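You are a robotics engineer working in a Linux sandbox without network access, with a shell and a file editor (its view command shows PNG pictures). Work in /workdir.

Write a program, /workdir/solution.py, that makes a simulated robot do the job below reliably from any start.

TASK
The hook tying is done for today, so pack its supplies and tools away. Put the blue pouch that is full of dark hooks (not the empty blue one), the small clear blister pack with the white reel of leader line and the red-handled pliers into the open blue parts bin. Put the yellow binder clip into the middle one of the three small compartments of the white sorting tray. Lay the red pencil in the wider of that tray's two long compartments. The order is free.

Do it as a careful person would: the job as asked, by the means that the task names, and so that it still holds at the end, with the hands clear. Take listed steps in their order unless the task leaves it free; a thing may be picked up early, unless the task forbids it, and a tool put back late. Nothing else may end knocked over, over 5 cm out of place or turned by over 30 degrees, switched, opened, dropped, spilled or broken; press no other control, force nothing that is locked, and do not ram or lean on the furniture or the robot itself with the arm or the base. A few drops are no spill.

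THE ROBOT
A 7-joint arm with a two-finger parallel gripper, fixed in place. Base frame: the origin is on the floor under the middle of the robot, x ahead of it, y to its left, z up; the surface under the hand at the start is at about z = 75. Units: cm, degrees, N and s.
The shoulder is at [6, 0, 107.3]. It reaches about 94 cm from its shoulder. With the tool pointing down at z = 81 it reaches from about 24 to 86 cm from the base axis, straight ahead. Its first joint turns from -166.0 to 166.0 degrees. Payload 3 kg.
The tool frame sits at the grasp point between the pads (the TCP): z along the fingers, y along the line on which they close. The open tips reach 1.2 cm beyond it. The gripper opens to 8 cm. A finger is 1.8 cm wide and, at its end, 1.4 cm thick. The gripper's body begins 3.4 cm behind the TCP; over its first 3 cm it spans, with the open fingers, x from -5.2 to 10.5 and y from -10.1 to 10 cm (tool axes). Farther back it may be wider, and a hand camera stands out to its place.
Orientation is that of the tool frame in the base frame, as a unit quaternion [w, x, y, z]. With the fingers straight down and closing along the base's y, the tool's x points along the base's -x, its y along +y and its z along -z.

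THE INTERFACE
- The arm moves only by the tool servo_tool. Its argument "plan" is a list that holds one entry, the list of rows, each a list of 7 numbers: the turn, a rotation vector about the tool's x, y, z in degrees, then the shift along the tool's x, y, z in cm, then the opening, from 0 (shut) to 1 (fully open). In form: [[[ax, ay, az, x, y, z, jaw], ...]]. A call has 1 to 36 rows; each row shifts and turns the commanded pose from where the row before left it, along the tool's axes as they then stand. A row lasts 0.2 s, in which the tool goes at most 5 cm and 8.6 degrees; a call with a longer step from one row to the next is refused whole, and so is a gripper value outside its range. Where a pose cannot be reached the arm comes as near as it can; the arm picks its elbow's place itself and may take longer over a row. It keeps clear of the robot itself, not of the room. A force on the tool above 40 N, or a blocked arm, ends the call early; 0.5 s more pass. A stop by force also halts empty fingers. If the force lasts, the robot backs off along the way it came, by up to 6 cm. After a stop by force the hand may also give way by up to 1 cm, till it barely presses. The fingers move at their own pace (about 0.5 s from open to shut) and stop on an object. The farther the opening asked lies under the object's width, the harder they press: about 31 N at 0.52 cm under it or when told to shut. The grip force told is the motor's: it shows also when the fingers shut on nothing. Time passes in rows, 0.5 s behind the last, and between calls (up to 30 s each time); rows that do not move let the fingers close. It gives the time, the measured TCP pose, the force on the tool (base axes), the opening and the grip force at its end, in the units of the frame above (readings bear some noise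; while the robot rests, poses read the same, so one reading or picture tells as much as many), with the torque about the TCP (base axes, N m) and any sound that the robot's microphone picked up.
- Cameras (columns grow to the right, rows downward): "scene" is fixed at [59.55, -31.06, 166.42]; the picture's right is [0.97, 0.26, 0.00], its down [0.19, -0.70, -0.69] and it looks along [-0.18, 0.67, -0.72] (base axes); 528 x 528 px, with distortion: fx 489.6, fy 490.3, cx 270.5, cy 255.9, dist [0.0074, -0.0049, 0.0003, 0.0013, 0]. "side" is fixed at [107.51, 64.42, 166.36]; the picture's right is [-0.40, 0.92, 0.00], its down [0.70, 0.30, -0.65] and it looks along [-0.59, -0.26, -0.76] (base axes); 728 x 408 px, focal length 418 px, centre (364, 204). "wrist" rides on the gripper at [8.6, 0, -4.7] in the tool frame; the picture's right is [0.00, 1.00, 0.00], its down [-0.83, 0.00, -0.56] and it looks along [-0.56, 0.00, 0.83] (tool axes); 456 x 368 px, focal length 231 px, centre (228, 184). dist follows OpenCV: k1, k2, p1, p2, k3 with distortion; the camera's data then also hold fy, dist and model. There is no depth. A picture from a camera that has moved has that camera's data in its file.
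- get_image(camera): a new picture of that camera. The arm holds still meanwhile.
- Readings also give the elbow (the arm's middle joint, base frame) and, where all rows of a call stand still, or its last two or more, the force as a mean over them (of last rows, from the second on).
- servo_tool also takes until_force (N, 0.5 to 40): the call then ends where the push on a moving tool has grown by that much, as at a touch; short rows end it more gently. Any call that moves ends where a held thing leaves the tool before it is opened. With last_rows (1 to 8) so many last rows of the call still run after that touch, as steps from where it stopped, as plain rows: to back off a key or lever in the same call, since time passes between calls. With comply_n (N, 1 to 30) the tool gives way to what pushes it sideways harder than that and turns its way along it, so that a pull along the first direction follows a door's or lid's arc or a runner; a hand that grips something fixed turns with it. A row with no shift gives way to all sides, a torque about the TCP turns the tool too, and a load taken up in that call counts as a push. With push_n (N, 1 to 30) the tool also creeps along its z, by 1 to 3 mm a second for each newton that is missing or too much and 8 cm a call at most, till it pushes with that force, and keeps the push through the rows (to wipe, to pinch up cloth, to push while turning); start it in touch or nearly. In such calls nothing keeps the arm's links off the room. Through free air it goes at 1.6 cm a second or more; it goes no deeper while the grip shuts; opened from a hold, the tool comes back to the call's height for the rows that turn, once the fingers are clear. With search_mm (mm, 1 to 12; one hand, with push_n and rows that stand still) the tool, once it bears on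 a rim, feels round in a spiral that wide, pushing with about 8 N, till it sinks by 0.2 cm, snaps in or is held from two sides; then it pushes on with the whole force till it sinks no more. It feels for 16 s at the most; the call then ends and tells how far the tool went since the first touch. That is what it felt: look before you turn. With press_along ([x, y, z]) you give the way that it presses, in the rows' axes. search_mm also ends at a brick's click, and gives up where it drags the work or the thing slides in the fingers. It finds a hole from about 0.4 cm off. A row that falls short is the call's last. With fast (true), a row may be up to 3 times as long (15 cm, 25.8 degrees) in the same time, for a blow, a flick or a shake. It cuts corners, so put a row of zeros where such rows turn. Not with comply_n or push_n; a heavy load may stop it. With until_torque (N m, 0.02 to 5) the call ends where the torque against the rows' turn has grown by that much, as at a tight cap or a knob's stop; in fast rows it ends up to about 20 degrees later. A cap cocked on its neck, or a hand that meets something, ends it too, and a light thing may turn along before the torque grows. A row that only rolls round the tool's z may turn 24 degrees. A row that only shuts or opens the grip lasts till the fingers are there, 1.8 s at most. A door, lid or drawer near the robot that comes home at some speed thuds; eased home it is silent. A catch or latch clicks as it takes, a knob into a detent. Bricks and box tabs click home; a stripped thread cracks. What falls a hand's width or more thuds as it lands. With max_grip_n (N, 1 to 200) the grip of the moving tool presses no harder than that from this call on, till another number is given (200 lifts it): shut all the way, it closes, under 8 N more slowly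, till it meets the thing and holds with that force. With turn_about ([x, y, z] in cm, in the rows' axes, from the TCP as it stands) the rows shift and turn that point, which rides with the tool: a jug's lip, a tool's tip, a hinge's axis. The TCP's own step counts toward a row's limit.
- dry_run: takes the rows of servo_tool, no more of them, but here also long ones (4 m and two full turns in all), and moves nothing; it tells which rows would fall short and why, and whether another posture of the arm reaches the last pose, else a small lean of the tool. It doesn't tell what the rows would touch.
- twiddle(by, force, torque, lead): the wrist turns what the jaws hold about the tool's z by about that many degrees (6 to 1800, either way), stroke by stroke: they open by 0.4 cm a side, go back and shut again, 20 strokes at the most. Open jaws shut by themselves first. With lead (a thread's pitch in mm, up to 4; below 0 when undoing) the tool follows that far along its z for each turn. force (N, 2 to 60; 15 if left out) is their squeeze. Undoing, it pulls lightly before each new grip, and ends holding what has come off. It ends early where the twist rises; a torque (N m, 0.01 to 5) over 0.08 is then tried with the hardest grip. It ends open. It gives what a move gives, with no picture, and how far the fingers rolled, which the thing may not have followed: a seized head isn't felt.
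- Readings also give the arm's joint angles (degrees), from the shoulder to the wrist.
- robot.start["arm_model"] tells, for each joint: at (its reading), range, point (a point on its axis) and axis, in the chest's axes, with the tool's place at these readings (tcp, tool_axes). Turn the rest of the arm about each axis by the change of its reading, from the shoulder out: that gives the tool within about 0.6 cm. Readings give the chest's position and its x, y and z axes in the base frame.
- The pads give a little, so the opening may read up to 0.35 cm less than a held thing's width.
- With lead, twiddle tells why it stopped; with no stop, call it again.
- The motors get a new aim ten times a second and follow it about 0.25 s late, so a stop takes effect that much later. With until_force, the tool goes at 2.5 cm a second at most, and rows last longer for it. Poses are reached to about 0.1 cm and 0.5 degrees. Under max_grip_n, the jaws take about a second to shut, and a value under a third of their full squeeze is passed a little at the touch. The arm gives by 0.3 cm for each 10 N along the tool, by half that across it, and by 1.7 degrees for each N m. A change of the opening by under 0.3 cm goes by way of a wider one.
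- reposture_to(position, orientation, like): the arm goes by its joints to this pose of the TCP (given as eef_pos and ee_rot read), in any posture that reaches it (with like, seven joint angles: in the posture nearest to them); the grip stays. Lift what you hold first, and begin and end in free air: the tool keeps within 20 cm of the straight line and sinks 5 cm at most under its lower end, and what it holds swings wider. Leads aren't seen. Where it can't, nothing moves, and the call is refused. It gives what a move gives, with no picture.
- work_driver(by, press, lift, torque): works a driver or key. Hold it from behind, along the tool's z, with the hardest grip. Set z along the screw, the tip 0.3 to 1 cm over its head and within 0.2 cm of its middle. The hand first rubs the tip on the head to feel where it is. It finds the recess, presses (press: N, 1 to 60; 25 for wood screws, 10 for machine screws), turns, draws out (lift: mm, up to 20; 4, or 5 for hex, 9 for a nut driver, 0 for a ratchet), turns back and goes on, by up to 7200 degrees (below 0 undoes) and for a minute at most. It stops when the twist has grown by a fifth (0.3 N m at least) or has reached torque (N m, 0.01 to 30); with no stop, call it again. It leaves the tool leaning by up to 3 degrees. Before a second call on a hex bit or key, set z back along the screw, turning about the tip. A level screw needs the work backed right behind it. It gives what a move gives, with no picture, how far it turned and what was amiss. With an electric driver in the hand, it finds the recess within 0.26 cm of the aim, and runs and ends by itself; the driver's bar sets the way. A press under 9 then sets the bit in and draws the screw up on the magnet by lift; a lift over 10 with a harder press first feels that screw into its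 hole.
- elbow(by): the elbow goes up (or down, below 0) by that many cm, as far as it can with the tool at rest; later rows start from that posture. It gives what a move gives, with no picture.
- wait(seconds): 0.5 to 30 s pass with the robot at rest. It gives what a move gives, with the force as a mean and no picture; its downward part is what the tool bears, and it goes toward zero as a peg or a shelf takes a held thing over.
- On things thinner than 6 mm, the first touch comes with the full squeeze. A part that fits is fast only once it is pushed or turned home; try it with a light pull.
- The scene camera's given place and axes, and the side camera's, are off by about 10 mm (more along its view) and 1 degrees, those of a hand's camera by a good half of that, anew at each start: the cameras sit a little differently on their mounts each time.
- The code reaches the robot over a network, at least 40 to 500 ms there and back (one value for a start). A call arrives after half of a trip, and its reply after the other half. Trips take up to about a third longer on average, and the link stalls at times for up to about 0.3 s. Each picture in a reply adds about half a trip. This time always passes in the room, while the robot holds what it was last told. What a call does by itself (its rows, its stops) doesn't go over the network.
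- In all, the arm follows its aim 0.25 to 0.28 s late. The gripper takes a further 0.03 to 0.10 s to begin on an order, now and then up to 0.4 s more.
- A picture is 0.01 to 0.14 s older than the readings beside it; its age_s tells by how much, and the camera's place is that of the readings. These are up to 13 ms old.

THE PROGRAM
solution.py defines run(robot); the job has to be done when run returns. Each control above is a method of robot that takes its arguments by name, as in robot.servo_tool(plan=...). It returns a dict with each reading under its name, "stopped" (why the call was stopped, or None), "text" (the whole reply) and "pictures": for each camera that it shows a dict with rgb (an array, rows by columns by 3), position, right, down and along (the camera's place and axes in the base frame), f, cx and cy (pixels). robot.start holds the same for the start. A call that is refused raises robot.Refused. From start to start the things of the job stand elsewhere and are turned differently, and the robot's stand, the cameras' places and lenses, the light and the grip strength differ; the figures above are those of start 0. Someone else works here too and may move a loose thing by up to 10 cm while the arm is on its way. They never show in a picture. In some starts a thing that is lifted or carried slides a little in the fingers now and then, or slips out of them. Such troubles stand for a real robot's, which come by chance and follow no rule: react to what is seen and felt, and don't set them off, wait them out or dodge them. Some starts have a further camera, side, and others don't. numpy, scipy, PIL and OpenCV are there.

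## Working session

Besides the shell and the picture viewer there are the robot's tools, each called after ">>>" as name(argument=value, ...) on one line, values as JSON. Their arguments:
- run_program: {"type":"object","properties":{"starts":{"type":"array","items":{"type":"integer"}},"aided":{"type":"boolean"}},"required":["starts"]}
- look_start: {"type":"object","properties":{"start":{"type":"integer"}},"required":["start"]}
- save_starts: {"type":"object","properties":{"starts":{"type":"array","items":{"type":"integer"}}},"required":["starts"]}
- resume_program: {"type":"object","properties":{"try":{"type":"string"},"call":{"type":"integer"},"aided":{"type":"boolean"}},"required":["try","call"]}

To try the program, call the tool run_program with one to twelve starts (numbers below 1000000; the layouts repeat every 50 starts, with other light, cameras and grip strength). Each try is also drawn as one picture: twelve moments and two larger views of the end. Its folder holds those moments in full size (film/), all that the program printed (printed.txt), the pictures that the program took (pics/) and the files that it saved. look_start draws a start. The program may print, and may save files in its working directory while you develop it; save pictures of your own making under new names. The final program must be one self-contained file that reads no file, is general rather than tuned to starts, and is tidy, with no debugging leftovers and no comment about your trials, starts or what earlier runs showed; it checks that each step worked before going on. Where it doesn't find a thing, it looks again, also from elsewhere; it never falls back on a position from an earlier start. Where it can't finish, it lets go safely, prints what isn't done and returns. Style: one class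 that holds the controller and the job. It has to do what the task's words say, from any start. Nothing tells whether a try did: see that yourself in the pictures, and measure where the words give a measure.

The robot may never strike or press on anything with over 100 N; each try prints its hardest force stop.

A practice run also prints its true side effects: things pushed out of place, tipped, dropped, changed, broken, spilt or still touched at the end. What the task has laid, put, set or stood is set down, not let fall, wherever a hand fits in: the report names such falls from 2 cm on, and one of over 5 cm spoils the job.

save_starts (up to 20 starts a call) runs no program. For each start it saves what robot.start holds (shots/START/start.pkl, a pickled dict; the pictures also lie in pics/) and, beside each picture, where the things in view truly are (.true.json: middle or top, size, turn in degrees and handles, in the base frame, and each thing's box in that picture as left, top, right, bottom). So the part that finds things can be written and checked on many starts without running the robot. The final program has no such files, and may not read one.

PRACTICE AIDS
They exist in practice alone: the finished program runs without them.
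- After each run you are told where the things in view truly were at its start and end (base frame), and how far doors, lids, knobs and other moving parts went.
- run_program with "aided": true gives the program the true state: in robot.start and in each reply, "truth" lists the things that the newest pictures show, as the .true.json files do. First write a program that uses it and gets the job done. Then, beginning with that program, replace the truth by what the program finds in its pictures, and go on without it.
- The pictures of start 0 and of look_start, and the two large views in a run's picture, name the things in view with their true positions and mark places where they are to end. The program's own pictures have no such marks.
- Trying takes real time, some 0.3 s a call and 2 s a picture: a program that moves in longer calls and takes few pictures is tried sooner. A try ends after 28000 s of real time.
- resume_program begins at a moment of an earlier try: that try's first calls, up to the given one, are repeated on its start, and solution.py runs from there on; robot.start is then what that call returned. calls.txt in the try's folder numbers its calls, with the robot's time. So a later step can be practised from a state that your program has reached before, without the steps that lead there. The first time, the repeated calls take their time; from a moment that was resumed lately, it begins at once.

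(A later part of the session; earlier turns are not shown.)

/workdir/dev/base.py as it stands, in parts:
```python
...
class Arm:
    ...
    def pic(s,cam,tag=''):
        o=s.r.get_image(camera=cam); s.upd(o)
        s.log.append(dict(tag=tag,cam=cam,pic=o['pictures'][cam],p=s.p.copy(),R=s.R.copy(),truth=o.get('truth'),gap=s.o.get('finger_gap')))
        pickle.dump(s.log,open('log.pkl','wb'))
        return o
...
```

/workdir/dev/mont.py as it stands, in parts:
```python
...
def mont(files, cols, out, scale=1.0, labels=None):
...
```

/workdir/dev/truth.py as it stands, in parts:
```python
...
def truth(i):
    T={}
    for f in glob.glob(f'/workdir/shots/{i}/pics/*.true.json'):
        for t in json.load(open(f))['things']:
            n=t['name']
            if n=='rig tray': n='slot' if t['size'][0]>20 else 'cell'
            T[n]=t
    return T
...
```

```bash
cd /workdir; ls; ls dev runs; cat dev/base.py; cat dev/truth.py; cat dev/mont.py; cat dev/show.py; cat dev/e6.py
```

```text
dev
pics
runs
shots
solution.py
start0
dev:
a.png
b.png
base.py
c.png
e1.py
e2.py
e3.py
e4.py
e5.py
e6.py
mont.py
show.py
truth.py

runs:
003_start0
004_start0
005_start0
006_start0
007_start0
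008_start0
009_start0
009_start1
009_start10
009_start11
009_start2
009_start3
009_start4
009_start5
009_start6
009_start7
009_start8
009_start9
import numpy as np, cv2, pickle
from scipy.spatial.transform import Rotation as Rot
def Rz(a): return Rot.from_euler('z',a,degrees=True).as_matrix()
def Ry(a): return Rot.from_euler('y',a,degrees=True).as_matrix()
def Rx(a): return Rot.from_euler('x',a,degrees=True).as_matrix()
DOWN=np.diag([-1.,1,-1])
def tool(psi): return Rz(psi)@DOWN
def az(p): return np.degrees(np.arctan2(p[1],p[0]-6))
def split(p,R):
    z=R[:,2]; ax=np.cross([0,0,-1.],z); n=np.linalg.norm(ax)
    lean=ax/n*np.arctan2(n,-z[2]) if n>1e-9 else np.zeros(3)
    M=Rot.from_rotvec(-lean).as_matrix()@R@DOWN
    psi=np.degrees(np.arctan2(M[1,0],M[0,0])); c=az(p)+45
    return lean,(psi-c+180)%360-180+c
class Arm:
    def __init__(s,robot):
        s.r=robot; s.jaw=1.0; s.log=[]; s.take(robot.start); s.T={}; s.upd(robot.start); s.cp=s.p.copy(); s.cR=s.R.copy()
        s.jaw=min(1,robot.start['finger_gap']/7.9) if robot.start['finger_force']<5 else 0
    def upd(s,o):
        for t in o.get('truth',[]) or []:
            n=t['name']
            if n=='rig tray': n='slot' if t['size'][0]>20 else 'cell'
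            s.T[n]=t
    def take(s,o):
        s.o=o
        if 'eef_pos' in o:
            s.p=np.array(o['eef_pos'],float); w,x,y,z=o['ee_rot']; s.R=Rot.from_quat([x,y,z,w]).as_matrix()
        return o
    def go(s,p,R=None,jaw=None,step=4.5,turn=8.0,tag='',**kw):
        R=s.cR if R is None else R; p=np.array(p,float)
        if jaw is not None: s.jaw=jaw
        p0,R0=s.cp,s.cR
        l0,y0=split(p0,R0); l1,y1=split(p,R)
        n=max(1,int(np.ceil(max(np.linalg.norm(p-p0)/step,np.hypot(y1-y0,np.degrees(np.linalg.norm(l1-l0)))/turn))))
        rows=[]; pk,Rk=p0,R0
        for k in range(1,n+1):
            t=k/n; pn=p0+(p-p0)*t; Rn=Rot.from_rotvec(l0+(l1-l0)*t).as_matrix()@tool(y0+(y1-y0)*t)
            rows.append([float(v) for v in [*np.degrees(Rot.from_matrix(Rk.T@Rn).as_rotvec()),*(Rk.T@(pn-pk)),s.jaw]]); pk,Rk=pn,Rn
        for i in range(0,len(rows),36):
            o=s.take(s.r.servo_tool(plan=[rows[i:i+36]],**kw))
            if o['stopped']: break
        err=np.degrees(Rot.from_matrix(s.R.T@R).magnitude())
        s.cp,s.cR=p,R
        if o['stopped'] and np.linalg.norm(p-p0)>0.01:
            d=p-p0; t=(s.p-p0)@d/(d@d); s.cp=p0+d*t; s.cR=Rot.from_rotvec(l0+(l1-l0)*t).as_matrix()@tool(y0+(y1-y0)*t)
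        if np.linalg.norm(s.cp-s.p)>1.0 or np.degrees(Rot.from_matrix(s.R.T@s.cR).magnitude())>2.5: s.cp,s.cR=s.p.copy(),s.R.copy(); print('RESET',o['text'])
        print('go',tag,np.round(p,2),'->',s.p,'d',np.round(s.p-s.cp,2),'deg %.2f'%err,'F',o['ft_force'],'tq',o['torque'],'gap',o['finger_gap'],o['finger_force'],'t',o['time_s'],(o['stopped'] or '')[:70],{k:v for k,v in o.items() if 'sound' in k or 'heard' in k})
        return o
    def grip(s,jaw,n=3,**kw):
        s.jaw=jaw
        o=s.take(s.r.servo_tool(plan=[[[0,0,0,0,0,0,float(jaw)]]*n],**kw))
        print('grip',jaw,s.p,'F',o['ft_force'],'tq',o['torque'],'gap',o['finger_gap'],o['finger_force'],o['stopped'],[l for l in o['text'].split('\n') if l.split(':')[0] not in KNOWN])
        return o
    def pic(s,cam,tag=''):
        o=s.r.get_image(camera=cam); s.upd(o)
        s.log.append(dict(tag=tag,cam=cam,pic=o['pictures'][cam],p=s.p.copy(),R=s.R.copy(),truth=o.get('truth'),gap=s.o.get('finger_gap')))
        pickle.dump(s.log,open('log.pkl','wb'))
        return o
    def look(s,pt,psi,dist,tilt=33.9):
        R=tool(psi)@Ry(tilt)
        along=R@np.array([-0.5592,0,0.829])
        return np.array(pt,float)-along*dist-R@np.array([8.6,0,-4.7]),R
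KNOWN=['time_s','eef_pos','ee_rot','ft_force','torque','finger_gap','finger_force','joint angles','elbow',"joints allow a turn about the tool's z of",'chest position','chest axes']
import pickle,json,glob
def truth(i):
    T={}
    for f in glob.glob(f'/workdir/shots/{i}/pics/*.true.json'):
        for t in json.load(open(f))['things']:
            n=t['name']
            if n=='rig tray': n='slot' if t['size'][0]>20 else 'cell'
            T[n]=t
    return T
def start(i): return pickle.load(open(f'/workdir/shots/{i}/start.pkl','rb'))
import sys, cv2, numpy as np
def mont(files, cols, out, scale=1.0, labels=None):
    ims=[cv2.imread(f) if isinstance(f,str) else f for f in files]
    ims=[cv2.resize(i,None,fx=scale,fy=scale,interpolation=cv2.INTER_CUBIC if scale>1 else cv2.INTER_AREA) for i in ims]
    h=max(i.shape[0] for i in ims); w=max(i.shape[1] for i in ims)
    rows=(len(ims)+cols-1)//cols
    M=np.zeros((rows*h,cols*w,3),np.uint8)
    for k,i in enumerate(ims):
        i=i.copy()
        if labels: cv2.putText(i,str(labels[k]),(3,15),0,0.5,(0,255,255),1)
        M[k//cols*h:k//cols*h+i.shape[0],k%cols*w:k%cols*w+i.shape[1]]=i
    cv2.imwrite(out,M)
import sys,glob,pickle,cv2,numpy as np; sys.path.insert(0,'/workdir/dev')
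from mont import mont
d=sys.argv[1] if len(sys.argv)>1 and sys.argv[1]!='-' else sorted(glob.glob('/workdir/runs/*'))[-1]
L=pickle.load(open(d+'/log.pkl','rb'))
cams=sys.argv[2].split(',') if len(sys.argv)>2 else ['wrist']
idx=[k for k,l in enumerate(L) if l['cam'] in cams]
cols=int(sys.argv[3]) if len(sys.argv)>3 else 4
sc=float(sys.argv[4]) if len(sys.argv)>4 else 1.0
mont([L[k]['pic']['rgb'][...,::-1].copy() for k in idx],cols,'/workdir/dev/a.png',scale=sc,labels=['%d %s'%(k,L[k]['tag']) for k in idx])
def run(robot):
    a=Arm(robot); T=a.T
    sc=robot.start['pictures']['scene']
    aim=sc['position']+sc['along']*(75-sc['position'][2])/sc['along'][2]
    a0=az(aim); print('a0',a0)
    for c,p in robot.start['pictures'].items(): a.log.append(dict(tag='start',cam=c,pic=p,p=a.p.copy(),R=a.R.copy(),truth=robot.start.get('truth'),gap=8))
    pol=lambda r,t,z: np.array([6+r*np.cos(np.radians(t)),r*np.sin(np.radians(t)),z])
    for t in [a0-35,a0,a0+35]:
        p,R=a.look(pol(57,t,75),t+180,46,28); a.go(p,R); a.pic('wrist','survey')
    def C(n): return np.array(T[n].get('centre',T[n].get('top')))
    c=C('sorting tray') if 'sorting tray' in T else C('slot')
    for d,dist,t in [(180,27,25),(90,27,10),(0,27,10)]:
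        p,R=a.look(c,az(c)+d,dist,t); a.go(p,R); a.pic('wrist','tray')
    for n in ['binder clip','leader line pack','pliers','hook pouch','pencil','blue bin']:
        if n not in T: print('MISSING',n); continue
        c=C(n); r=np.hypot(c[0]-6,c[1])
        d=180 if r>72 else np.random.uniform(-60,180)
        p,R=a.look(c,az(c)+d,36 if n=='blue bin' else 27,20 if r>72 else 5); a.go(p,R); a.pic('wrist',n)
```

```bash
cd /workdir; python dev/show.py runs/009_start3 wrist,scene 4 1.0; python - <<'E'
import sys; sys.path.insert(0,'dev')
from truth import *
import json
T=truth(3)
for k,v in T.items(): print(k, {a:b for a,b in v.items() if a not in('name',)})
E
```

```text
hook pouch {'centre': [57.5, 53.2, 76.0], 'corners': [[58.6, 60.9, 76.1], [50.0, 55.1, 76.1], [56.4, 45.8, 76.1], [64.9, 51.5, 76.1]], 'top_z': 76.5, 'box': [163, 378, 239, 447]}
blue bin {'top': [59.5, 9.9, 75.4], 'size': [13.6, 22.1], 'yaw': -149.0}
leader line pack {'centre': [38.0, 48.0, 76.0], 'size': [6.2, 8.8, 1.9], 'yaw': 132.0, 'tilt': 0, 'foot_top_z': [75.0, 76.9], 'box': [260, 343, 301, 384]}
binder clip {'centre': [29.3, 39.6, 75.4], 'size': [4.3, 2.5, 1.9], 'yaw': -80.0, 'tilt': 15, 'foot_top_z': [73.9, 76.8]}
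cell {'top': [10.7, 59.6, 75.4], 'size': [7.1, 6.6], 'yaw': -119.0}
pliers {'centre': [46.8, 32.4, 75.8], 'size': [17.3, 4.0, 1.6], 'yaw': -36.0, 'tilt': 1, 'foot_top_z': [74.8, 76.7], 'handles': [[44.0, 35.4, 75.7]], 'box': [186, 315, 258, 328]}
pencil {'centre': [75.7, 37.4, 75.4], 'size': [17.2, 0.8, 0.8], 'yaw': -165.0, 'tilt': 0, 'foot_top_z': [75.0, 75.8], 'box': [58, 357, 138, 399]}
slot {'top': [15.9, 56.8, 75.4], 'size': [23.2, 3.2], 'yaw': -119.0}
sorting tray {'centre': [14.0, 57.8, 76.7], 'size': [26.0, 17.0, 3.5], 'yaw': -119.0, 'tilt': 0, 'foot_top_z': [75.0, 78.5], 'box': [359, 309, 450, 419]}
```

View /workdir/dev/a.png

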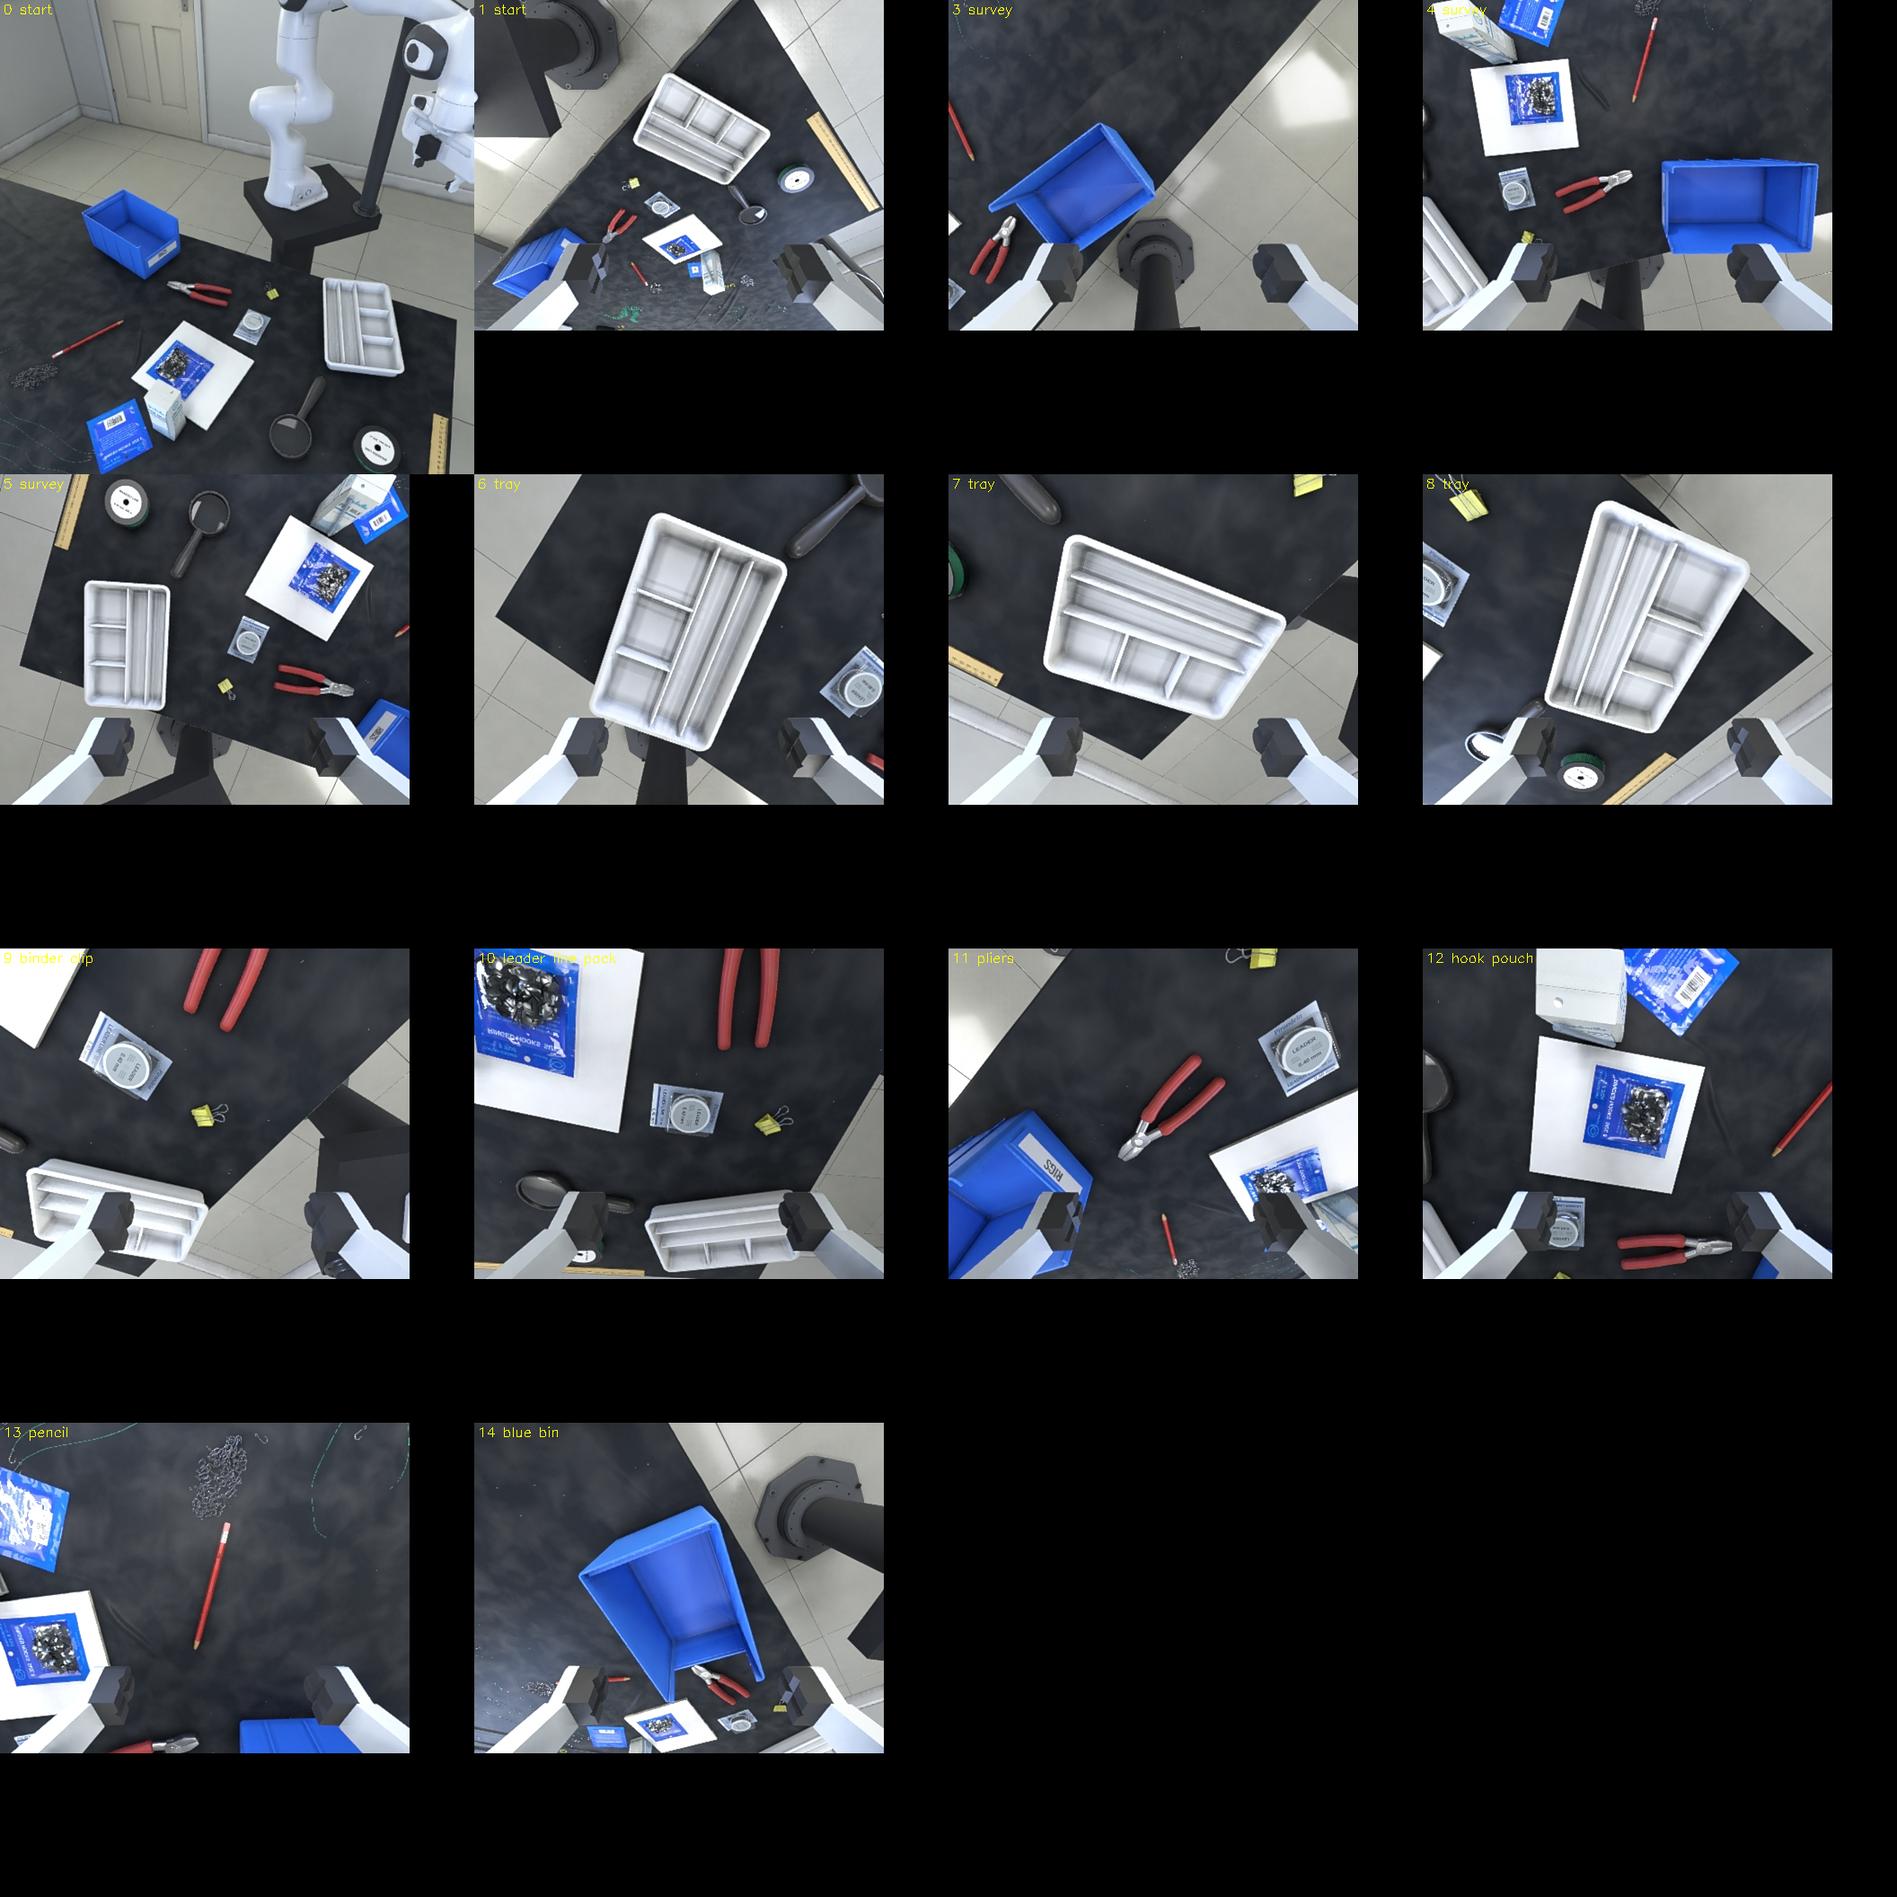

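```bash
cd /workdir; cat > dev/data.py <<'E'
import pickle,glob,numpy as np
def log(i,run='009'): return pickle.load(open(f'/workdir/runs/{run}_start{i}/log.pkl','rb'))
def tr(L):
    T={}
    for l in L:
        for t in l['truth'] or []:
            n=t['name']
            if n=='rig tray': n='slot' if t['size'][0]>20 else 'cell'
            T[n]=t
    return T
E
python - <<'E'
import sys; sys.path.insert(0,'dev')
from data import *; from mont import mont
ims=[];lab=[]
for i in range(12):
    L=log(i)
    s=[l for l in L if l['tag']=='survey']
    for k in (2,1): ims.append(s[k]['pic']['rgb'][...,::-1].copy()); lab.append(f'{i}.{k}')
mont(ims,4,'dev/a.png',1.0,lab)
E
```

```text
(no output)
```

View /workdir/dev/a.png

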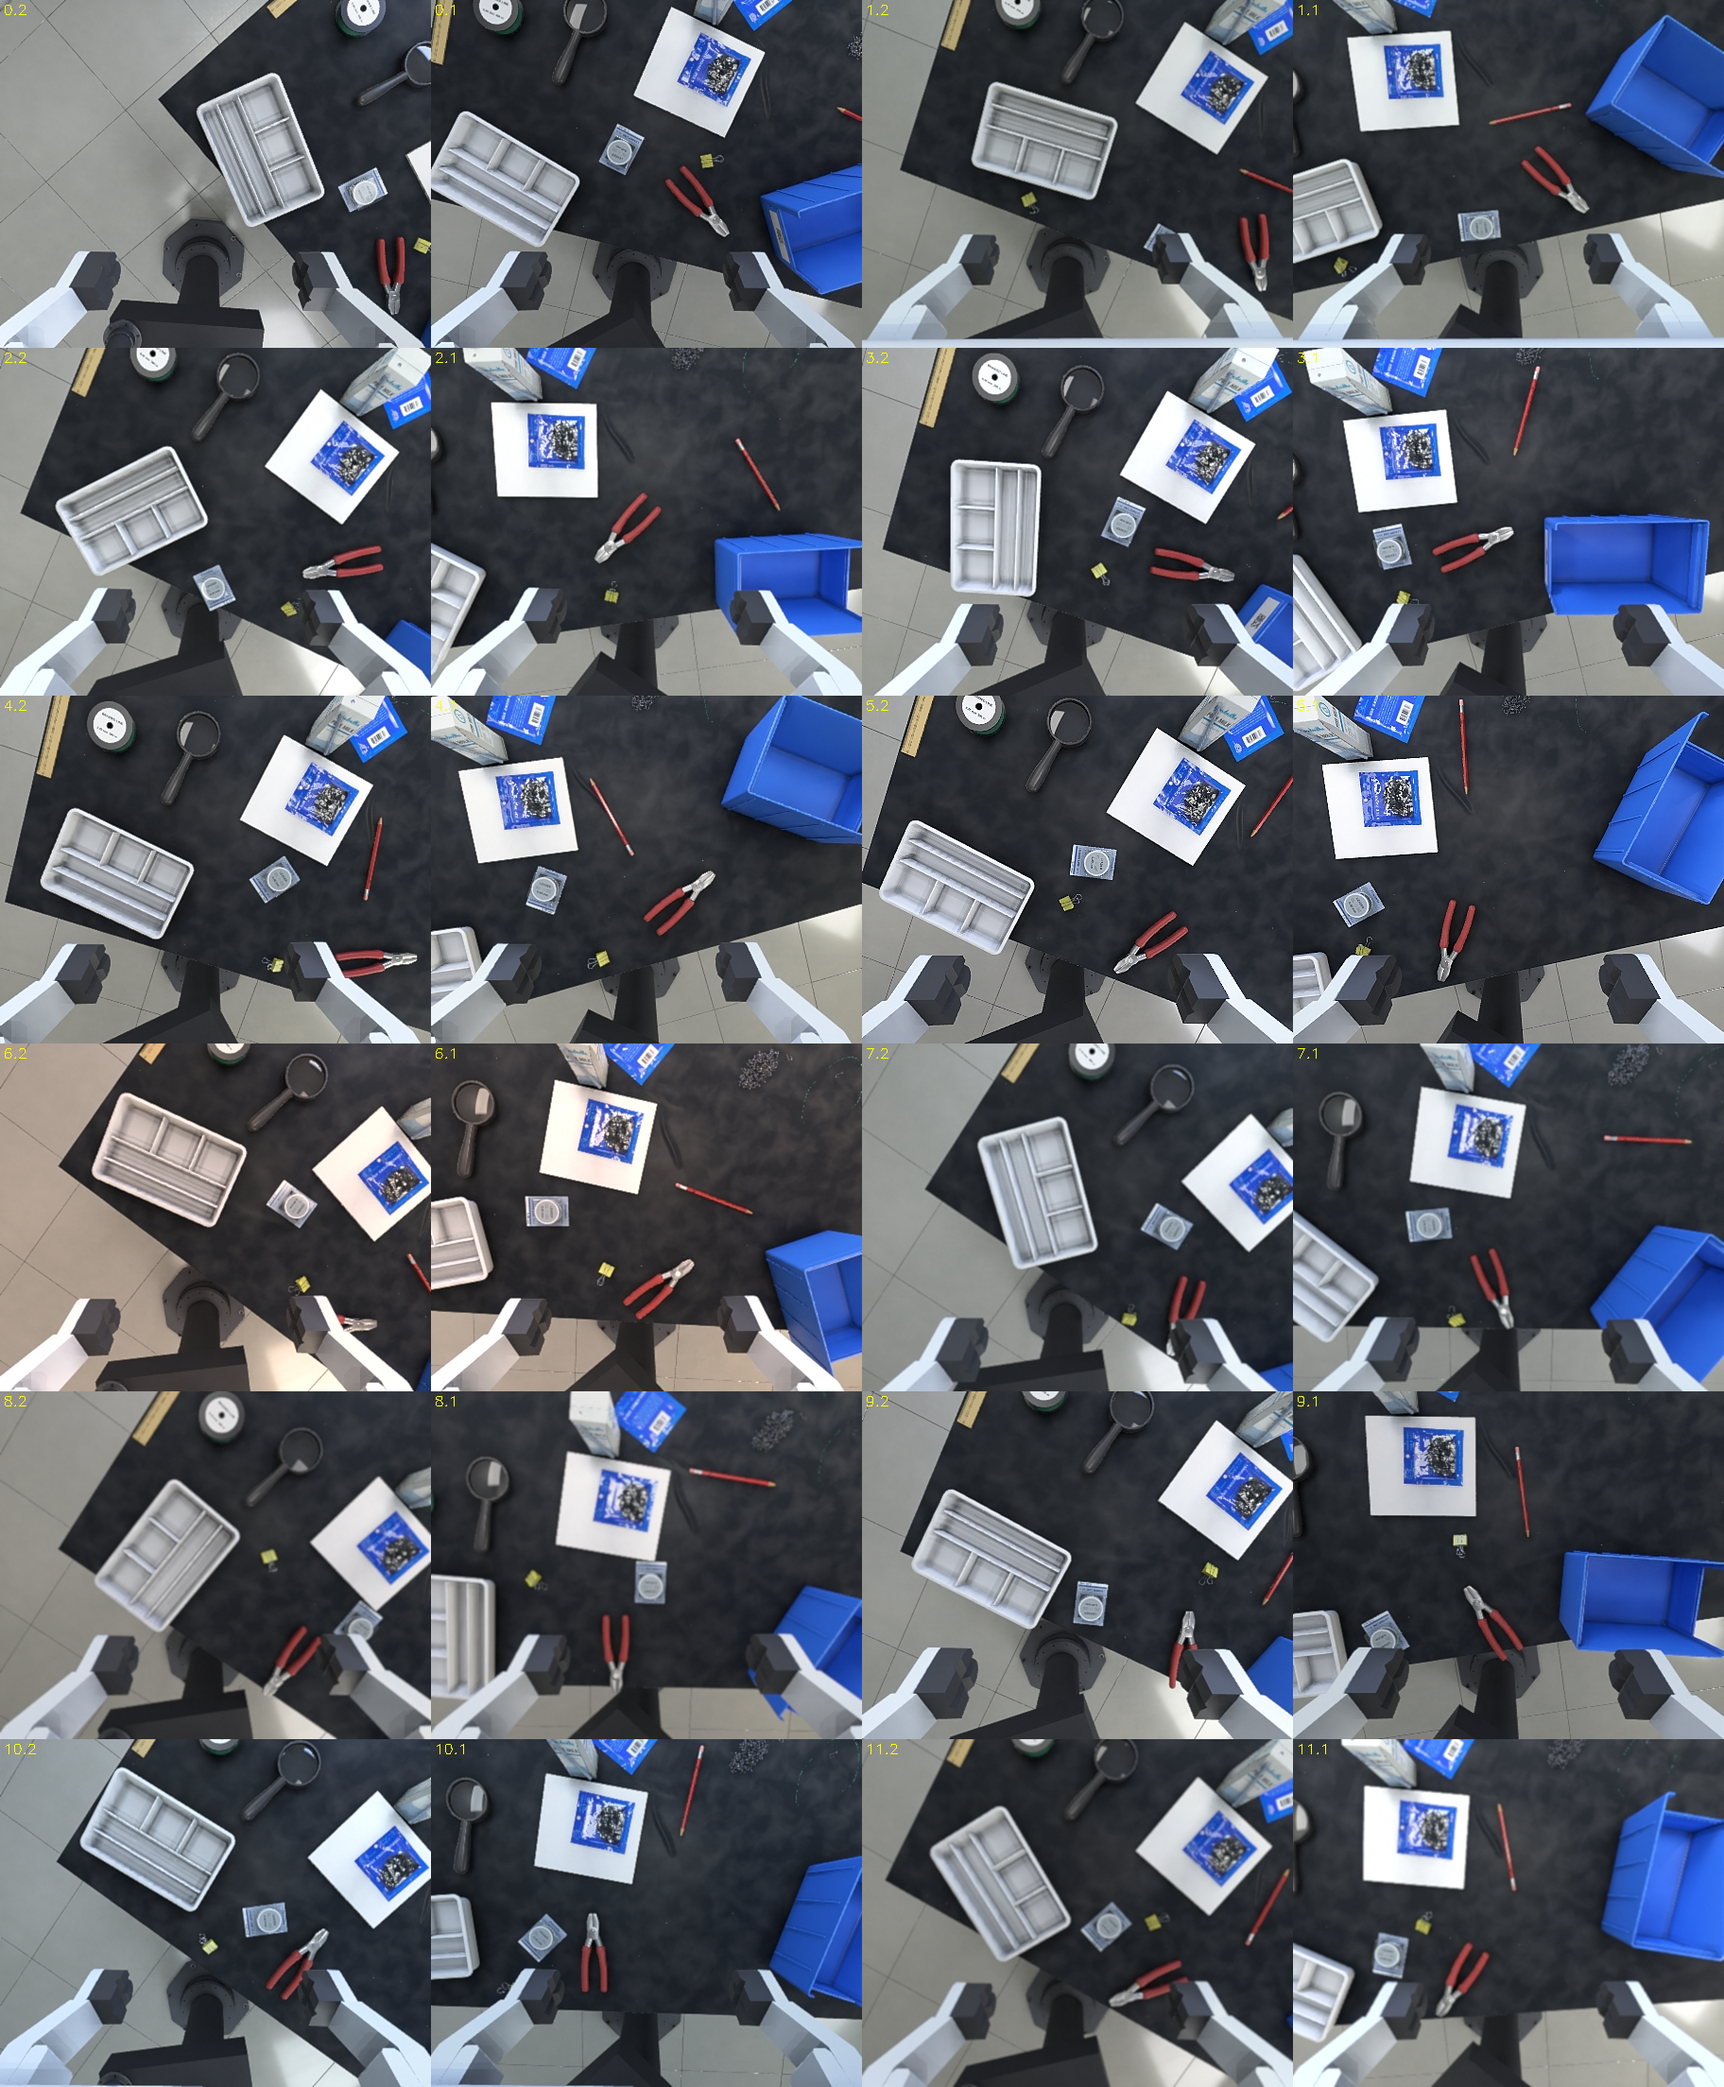

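```bash
cd /workdir; cat > dev/v0.py <<'E'
import numpy as np, cv2
from scipy.spatial.transform import Rotation as Rot
from scipy.optimize import least_squares
def rot2(a):
    c,s=np.cos(np.radians(a)),np.sin(np.radians(a)); return np.array([[c,-s],[s,c]])
def cam(pic,m=None):
    A=np.array([pic['right'],pic['down'],pic['along']],float); e=np.array(pic['position'],float)
    if m is not None:
        e=e+A.T@m[:3]; A=Rot.from_rotvec(m[3:],degrees=True).as_matrix()@A
    return e,A
def proj(pic,P,m=None):
    e,A=cam(pic,m); q=(P-e)@A.T; z=np.maximum(q[...,2],1e-3); x,y=q[...,0]/z,q[...,1]/z
    if pic.get('dist') is not None:
        k1,k2,p1,p2,k3=pic['dist']; r=np.minimum(x*x+y*y,1.5); g=1+r*(k1+r*(k2+r*k3))
        x,y=x*g+2*p1*x*y+p2*(r+2*x*x),y*g+p1*(r+2*y*y)+2*p2*x*y
    return np.stack([pic['f']*x+pic['cx'],pic.get('fy',pic['f'])*y+pic['cy']],-1)
def ortho(pic,c,yaw,hx,hy,z,res,m=None,img=None):
    u,v=np.meshgrid(np.arange(-hx,hx+1e-6,res),np.arange(-hy,hy+1e-6,res))
    P=np.stack([u,v],-1)@rot2(yaw).T+np.array(c[:2]); P=np.dstack([P,np.full(u.shape,z)])
    uv=proj(pic,P,m).astype(np.float32)
    return cv2.remap(pic['rgb'] if img is None else img,uv[...,0],uv[...,1],cv2.INTER_LINEAR)
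def back(pic,uv,z,m=None):
    e,A=cam(pic,m); d=np.c_[(uv[:,0]-pic['cx'])/pic['f'],(uv[:,1]-pic['cy'])/pic['f'],np.ones(len(uv))]@A
    return e+d*((z-e[2])/d[:,2])[:,None]
def outline(hx,hy,z,cut=2.5):
    P=[];N=[]
    for s in(-1,1):
        for x in np.arange(-hx+cut,hx-cut+.01,1): P.append([x,s*hy,z]);N.append([0,s,0])
        for y in np.arange(-hy+cut,hy-cut+.01,1): P.append([s*hx,y,z]);N.append([s,0,0])
    return np.array(P),np.array(N,float)
def world(P,pose):
    Q=P.copy(); Q[...,:2]=P[...,:2]@rot2(pose[2]).T+pose[:2]; return Q
def edges(pic,g,P,N,pose,w,m):
    t=np.arange(-w,w+1e-6,0.04); Q=world(P[:,None]+N[:,None]*t[None,:,None],pose)
    uv=proj(pic,Q,m).astype(np.float32); pr=cv2.remap(g,uv[...,0],uv[...,1],cv2.INTER_LINEAR,borderValue=np.nan)
    d=-np.gradient(cv2.GaussianBlur(pr,(0,0),2,sigmaY=0.01),axis=1)/0.04
    ok=np.isfinite(d).all(1); d=np.nan_to_num(d); k=d.argmax(1); i=np.arange(len(P))
    ok&=(d[i,k]>60)&(k>1)&(k<len(t)-2)
    return uv[i,k],ok
def calib(pics,pose,dims=(13,8.5,78.4)):
    P,N=outline(*dims); x=np.r_[pose,np.zeros(6)]
    G=[p['rgb'].astype(np.float32).mean(2) for p in pics]
    for w in (1.8,1.0,0.5,0.4):
        obs=[edges(p,g,P,N,x[:3],w,x[3:]) for p,g in zip(pics,G)]
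        def res(x):
            r=[]
            for p,(uv,ok) in zip(pics,obs):
                B=back(p,uv[ok],P[ok,2],x[3:]); L=(B[:,:2]-x[:2])@rot2(x[2])
                r.append(((L-P[ok,:2])*N[ok,:2]).sum(1))
            return np.r_[np.concatenate(r),x[3:]*0.05]
        s=least_squares(res,x,loss='cauchy',f_scale=max(0.05,w/8)); x=s.x
    return x,np.median(np.abs(s.fun)),len(s.fun)
E
python - <<'E'
import sys; sys.path.insert(0,'dev')
from data import *; from v0 import *; from mont import mont
np.set_printoptions(precision=2,suppress=True,linewidth=150)
M={}
for i in range(12):
    L=log(i);T=tr(L); t=T['sorting tray']; pose=np.r_[t['centre'][:2],t['yaw']]
    pics=[l['pic'] for l in L if l['tag']=='tray']
    x,r,n=calib(pics,pose); M[i]=x
    print(i,x[:3]-pose,x[3:],round(r,3),n, 'f',pics[0]['f'], t['foot_top_z'])
pickle.dump(M,open('dev/mounts.pkl','wb'))
E
```

```text
0 [ 0.09  0.09 -0.31] [ 0.39 -0.02 -0.12 -0.45 -0.2   0.18] 0.003 216 f 230.9 [75.0, 78.5]
1 [0.05 0.03 0.58] [ 0.09  0.29 -1.61  0.25 -0.22  0.31] 0.008 216 f 230.9 [75.0, 78.5]
2 [ 0.04  0.07 -0.2 ] [ 0.05  0.13 -0.52  0.45  0.09  0.03] 0.011 216 f 230.9 [75.0, 78.5]
3 [ 0.13  0.05 -0.69] [-0.54 -0.15  0.34 -0.16  0.26 -0.86] 0.005 216 f 230.9 [75.0, 78.5]
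4 [ 0.06 -0.02  0.39] [ 0.7   0.06  0.07  0.16 -0.8   0.07] 0.006 216 f 230.9 [75.0, 78.5]
5 [-0.04  0.1  -0.28] [ 0.43  0.17  1.18 -0.36  0.03 -0.52] 0.002 216 f 230.9 [75.0, 78.5]
6 [-0.02 -0.08  1.18] [ 0.39 -0.21 -0.38 -0.36 -0.76  0.46] 0.005 216 f 230.9 [75.0, 78.5]
7 [-0.02  0.02  0.16] [-0.07 -0.72  0.54 -0.58  0.21  0.07] 0.009 216 f 230.9 [75.0, 78.5]
8 [ 0.03  0.12 -1.79] [-0.02  0.33  0.28  0.24  1.06 -2.04] 0.031 216 f 230.9 [75.0, 78.5]
9 [-0.1  -0.01 -1.49] [-0.    0.3   1.35 -0.43 -0.42 -0.37] 0.003 216 f 230.9 [75.0, 78.5]
10 [ 0.11  0.07 -0.34] [ 0.14  0.62 -0.43  0.12  0.67  0.11] 0.004 216 f 230.9 [75.0, 78.5]
11 [-0.05 -0.04  0.45] [-0.2   0.18 -0.1   0.3  -0.31  0.18] 0.006 216 f 230.9 [75.0, 78.5]
```

```bash
cd /workdir; cat >> dev/v0.py <<'E'
def edges(pic,g,P,N,pose,w,m):
    t=np.arange(-w-.3,w+.3+1e-6,0.04); Q=world(P[:,None]+N[:,None]*t[None,:,None],pose)
    uv=proj(pic,Q,m).astype(np.float32); pr=cv2.remap(g,uv[...,0],uv[...,1],cv2.INTER_LINEAR,borderValue=np.nan)
    d=-np.gradient(cv2.GaussianBlur(pr,(0,0),2,sigmaY=0.01),axis=1)/0.04
    ok=np.isfinite(d).all(1); d=np.nan_to_num(d); k=(d*(np.abs(t)<=w)).argmax(1); i=np.arange(len(P))
    ok&=(d[i,k]>60)
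    wt=np.clip(d-0.4*d[i,k][:,None],0,None)*(np.abs(t[None]-t[k][:,None])<0.4)+1e-9
    e,A=cam(pic,m); mid=len(t)//2; n=Q[:,-1]-Q[:,0]; n/=np.linalg.norm(n,axis=1)[:,None]
    ok&=((e-Q[:,mid])*n).sum(1)<0.2*(e[2]-P[:,2])
    u=(uv*wt[...,None]).sum(1)/wt.sum(1)[:,None]
    ok&=(u[:,1]<245)|(np.abs(u[:,0]-228)<45)
    return u,ok
def calib(pics,pose,dims=(13,8.5,78.4)):
    P,N=outline(*dims); x=np.r_[pose,np.zeros(6)]
    G=[p['rgb'].astype(np.float32).mean(2) for p in pics]
    for w in (1.8,1.2,0.8,0.5,0.4):
        obs=[edges(p,g,P,N,x[:3],w,x[3:]) for p,g in zip(pics,G)]
        def res(x):
            r=[]
            for p,(uv,ok) in zip(pics,obs):
                B=back(p,uv[ok],P[ok,2],x[3:]); L=(B[:,:2]-x[:2])@rot2(x[2])
                r.append(((L-P[ok,:2])*N[ok,:2]).sum(1))
            return np.r_[np.concatenate(r),x[3:]*0.05]
        s=least_squares(res,x,loss='cauchy',f_scale=max(0.05,w/8)); x=s.x
    return x,np.median(np.abs(s.fun)),len(s.fun)
E
python - <<'E'
import sys; sys.path.insert(0,'dev')
from data import *; from v0 import *; from mont import mont
np.set_printoptions(precision=2,suppress=True,linewidth=150)
M={}
for tags in (('tray',),('tray','survey','start')):
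  for i in range(12):
    L=log(i);T=tr(L); t=T['sorting tray']; pose=np.r_[t['centre'][:2],t['yaw']]
    pics=[l['pic'] for l in L if l['tag'] in tags and l['cam']=='wrist']
    x,r,n=calib(pics,pose); M[i]=x
    print(i,x[:3]-pose,x[3:],round(r,3),n)
pickle.dump(M,open('dev/mounts.pkl','wb'))
E
```

```text
0 [ 0.09  0.09 -0.46] [ 0.41  0.   -0.13 -0.49 -0.15  0.03] 0.009 192
1 [ 0.04  0.04 -0.4 ] [ 0.16  0.34 -1.61  0.15 -0.05 -0.65] 0.013 202
2 [ 0.03  0.07 -0.24] [ 0.05  0.15 -0.51  0.4   0.09  0.  ] 0.017 200
3 [ 0.13  0.05 -0.36] [-0.6  -0.13  0.34 -0.21  0.12 -0.55] 0.015 192
4 [ 0.06 -0.02  0.61] [ 0.68  0.08  0.07  0.12 -0.83  0.27] 0.011 194
5 [-0.04  0.1  -0.39] [ 0.45  0.17  1.17 -0.35  0.08 -0.61] 0.009 188
6 [-0.02 -0.07  0.78] [ 0.43 -0.17 -0.38 -0.43 -0.67  0.04] 0.012 196
7 [-0.02  0.02  0.43] [-0.05 -0.72  0.54 -0.57  0.24  0.38] 0.018 177
8 [ 0.02  0.11 -1.37] [-0.13  0.37  0.3   0.15  0.81 -1.66] 0.016 196
9 [-0.09 -0.01 -0.9 ] [-0.03  0.25  1.33 -0.31 -0.5   0.26] 0.01 190
10 [ 0.11  0.07 -0.51] [ 0.15  0.7  -0.42 -0.05  0.69 -0.07] 0.01 199
11 [-0.04 -0.04  0.64] [-0.22  0.16 -0.1   0.35 -0.36  0.41] 0.015 195
0 [ 0.08  0.09 -0.29] [ 0.43 -0.11 -0.1  -0.27 -0.11  0.2 ] 0.019 369
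1 [0.06 0.03 0.26] [ 0.05  0.22 -1.6   0.38 -0.27 -0.03] 0.026 329
2 [0.04 0.07 0.88] [-0.12  0.08 -0.5   0.54 -0.27  1.05] 0.02 270
3 [0.14 0.05 0.6 ] [-0.68 -0.13  0.36 -0.2  -0.05  0.35] 0.02 319
4 [ 0.06 -0.02  0.18] [ 0.79  0.1   0.08  0.09 -0.6  -0.11] 0.016 263
5 [-0.04  0.1  -0.03] [ 0.36  0.15  1.17 -0.33 -0.11 -0.28] 0.014 272
6 [-0.02 -0.07  0.26] [ 0.49 -0.25 -0.36 -0.27 -0.53 -0.46] 0.016 271
7 [-0.01  0.01  0.54] [-0.18 -0.72  0.54 -0.59 -0.02  0.41] 0.02 295
8 [0.03 0.11 0.23] [-0.37  0.13  0.33  0.64  0.24 -0.17] 0.019 266
9 [-0.08 -0.02  0.11] [-0.27  0.28  1.33 -0.37 -1.02  1.15] 0.015 258
10 [ 0.12  0.07 -0.26] [ 0.17  0.69 -0.42 -0.03  0.72  0.19] 0.019 273
11 [-0.04 -0.05  0.22] [-0.21  0.18 -0.1   0.32 -0.32 -0.03] 0.016 299
```

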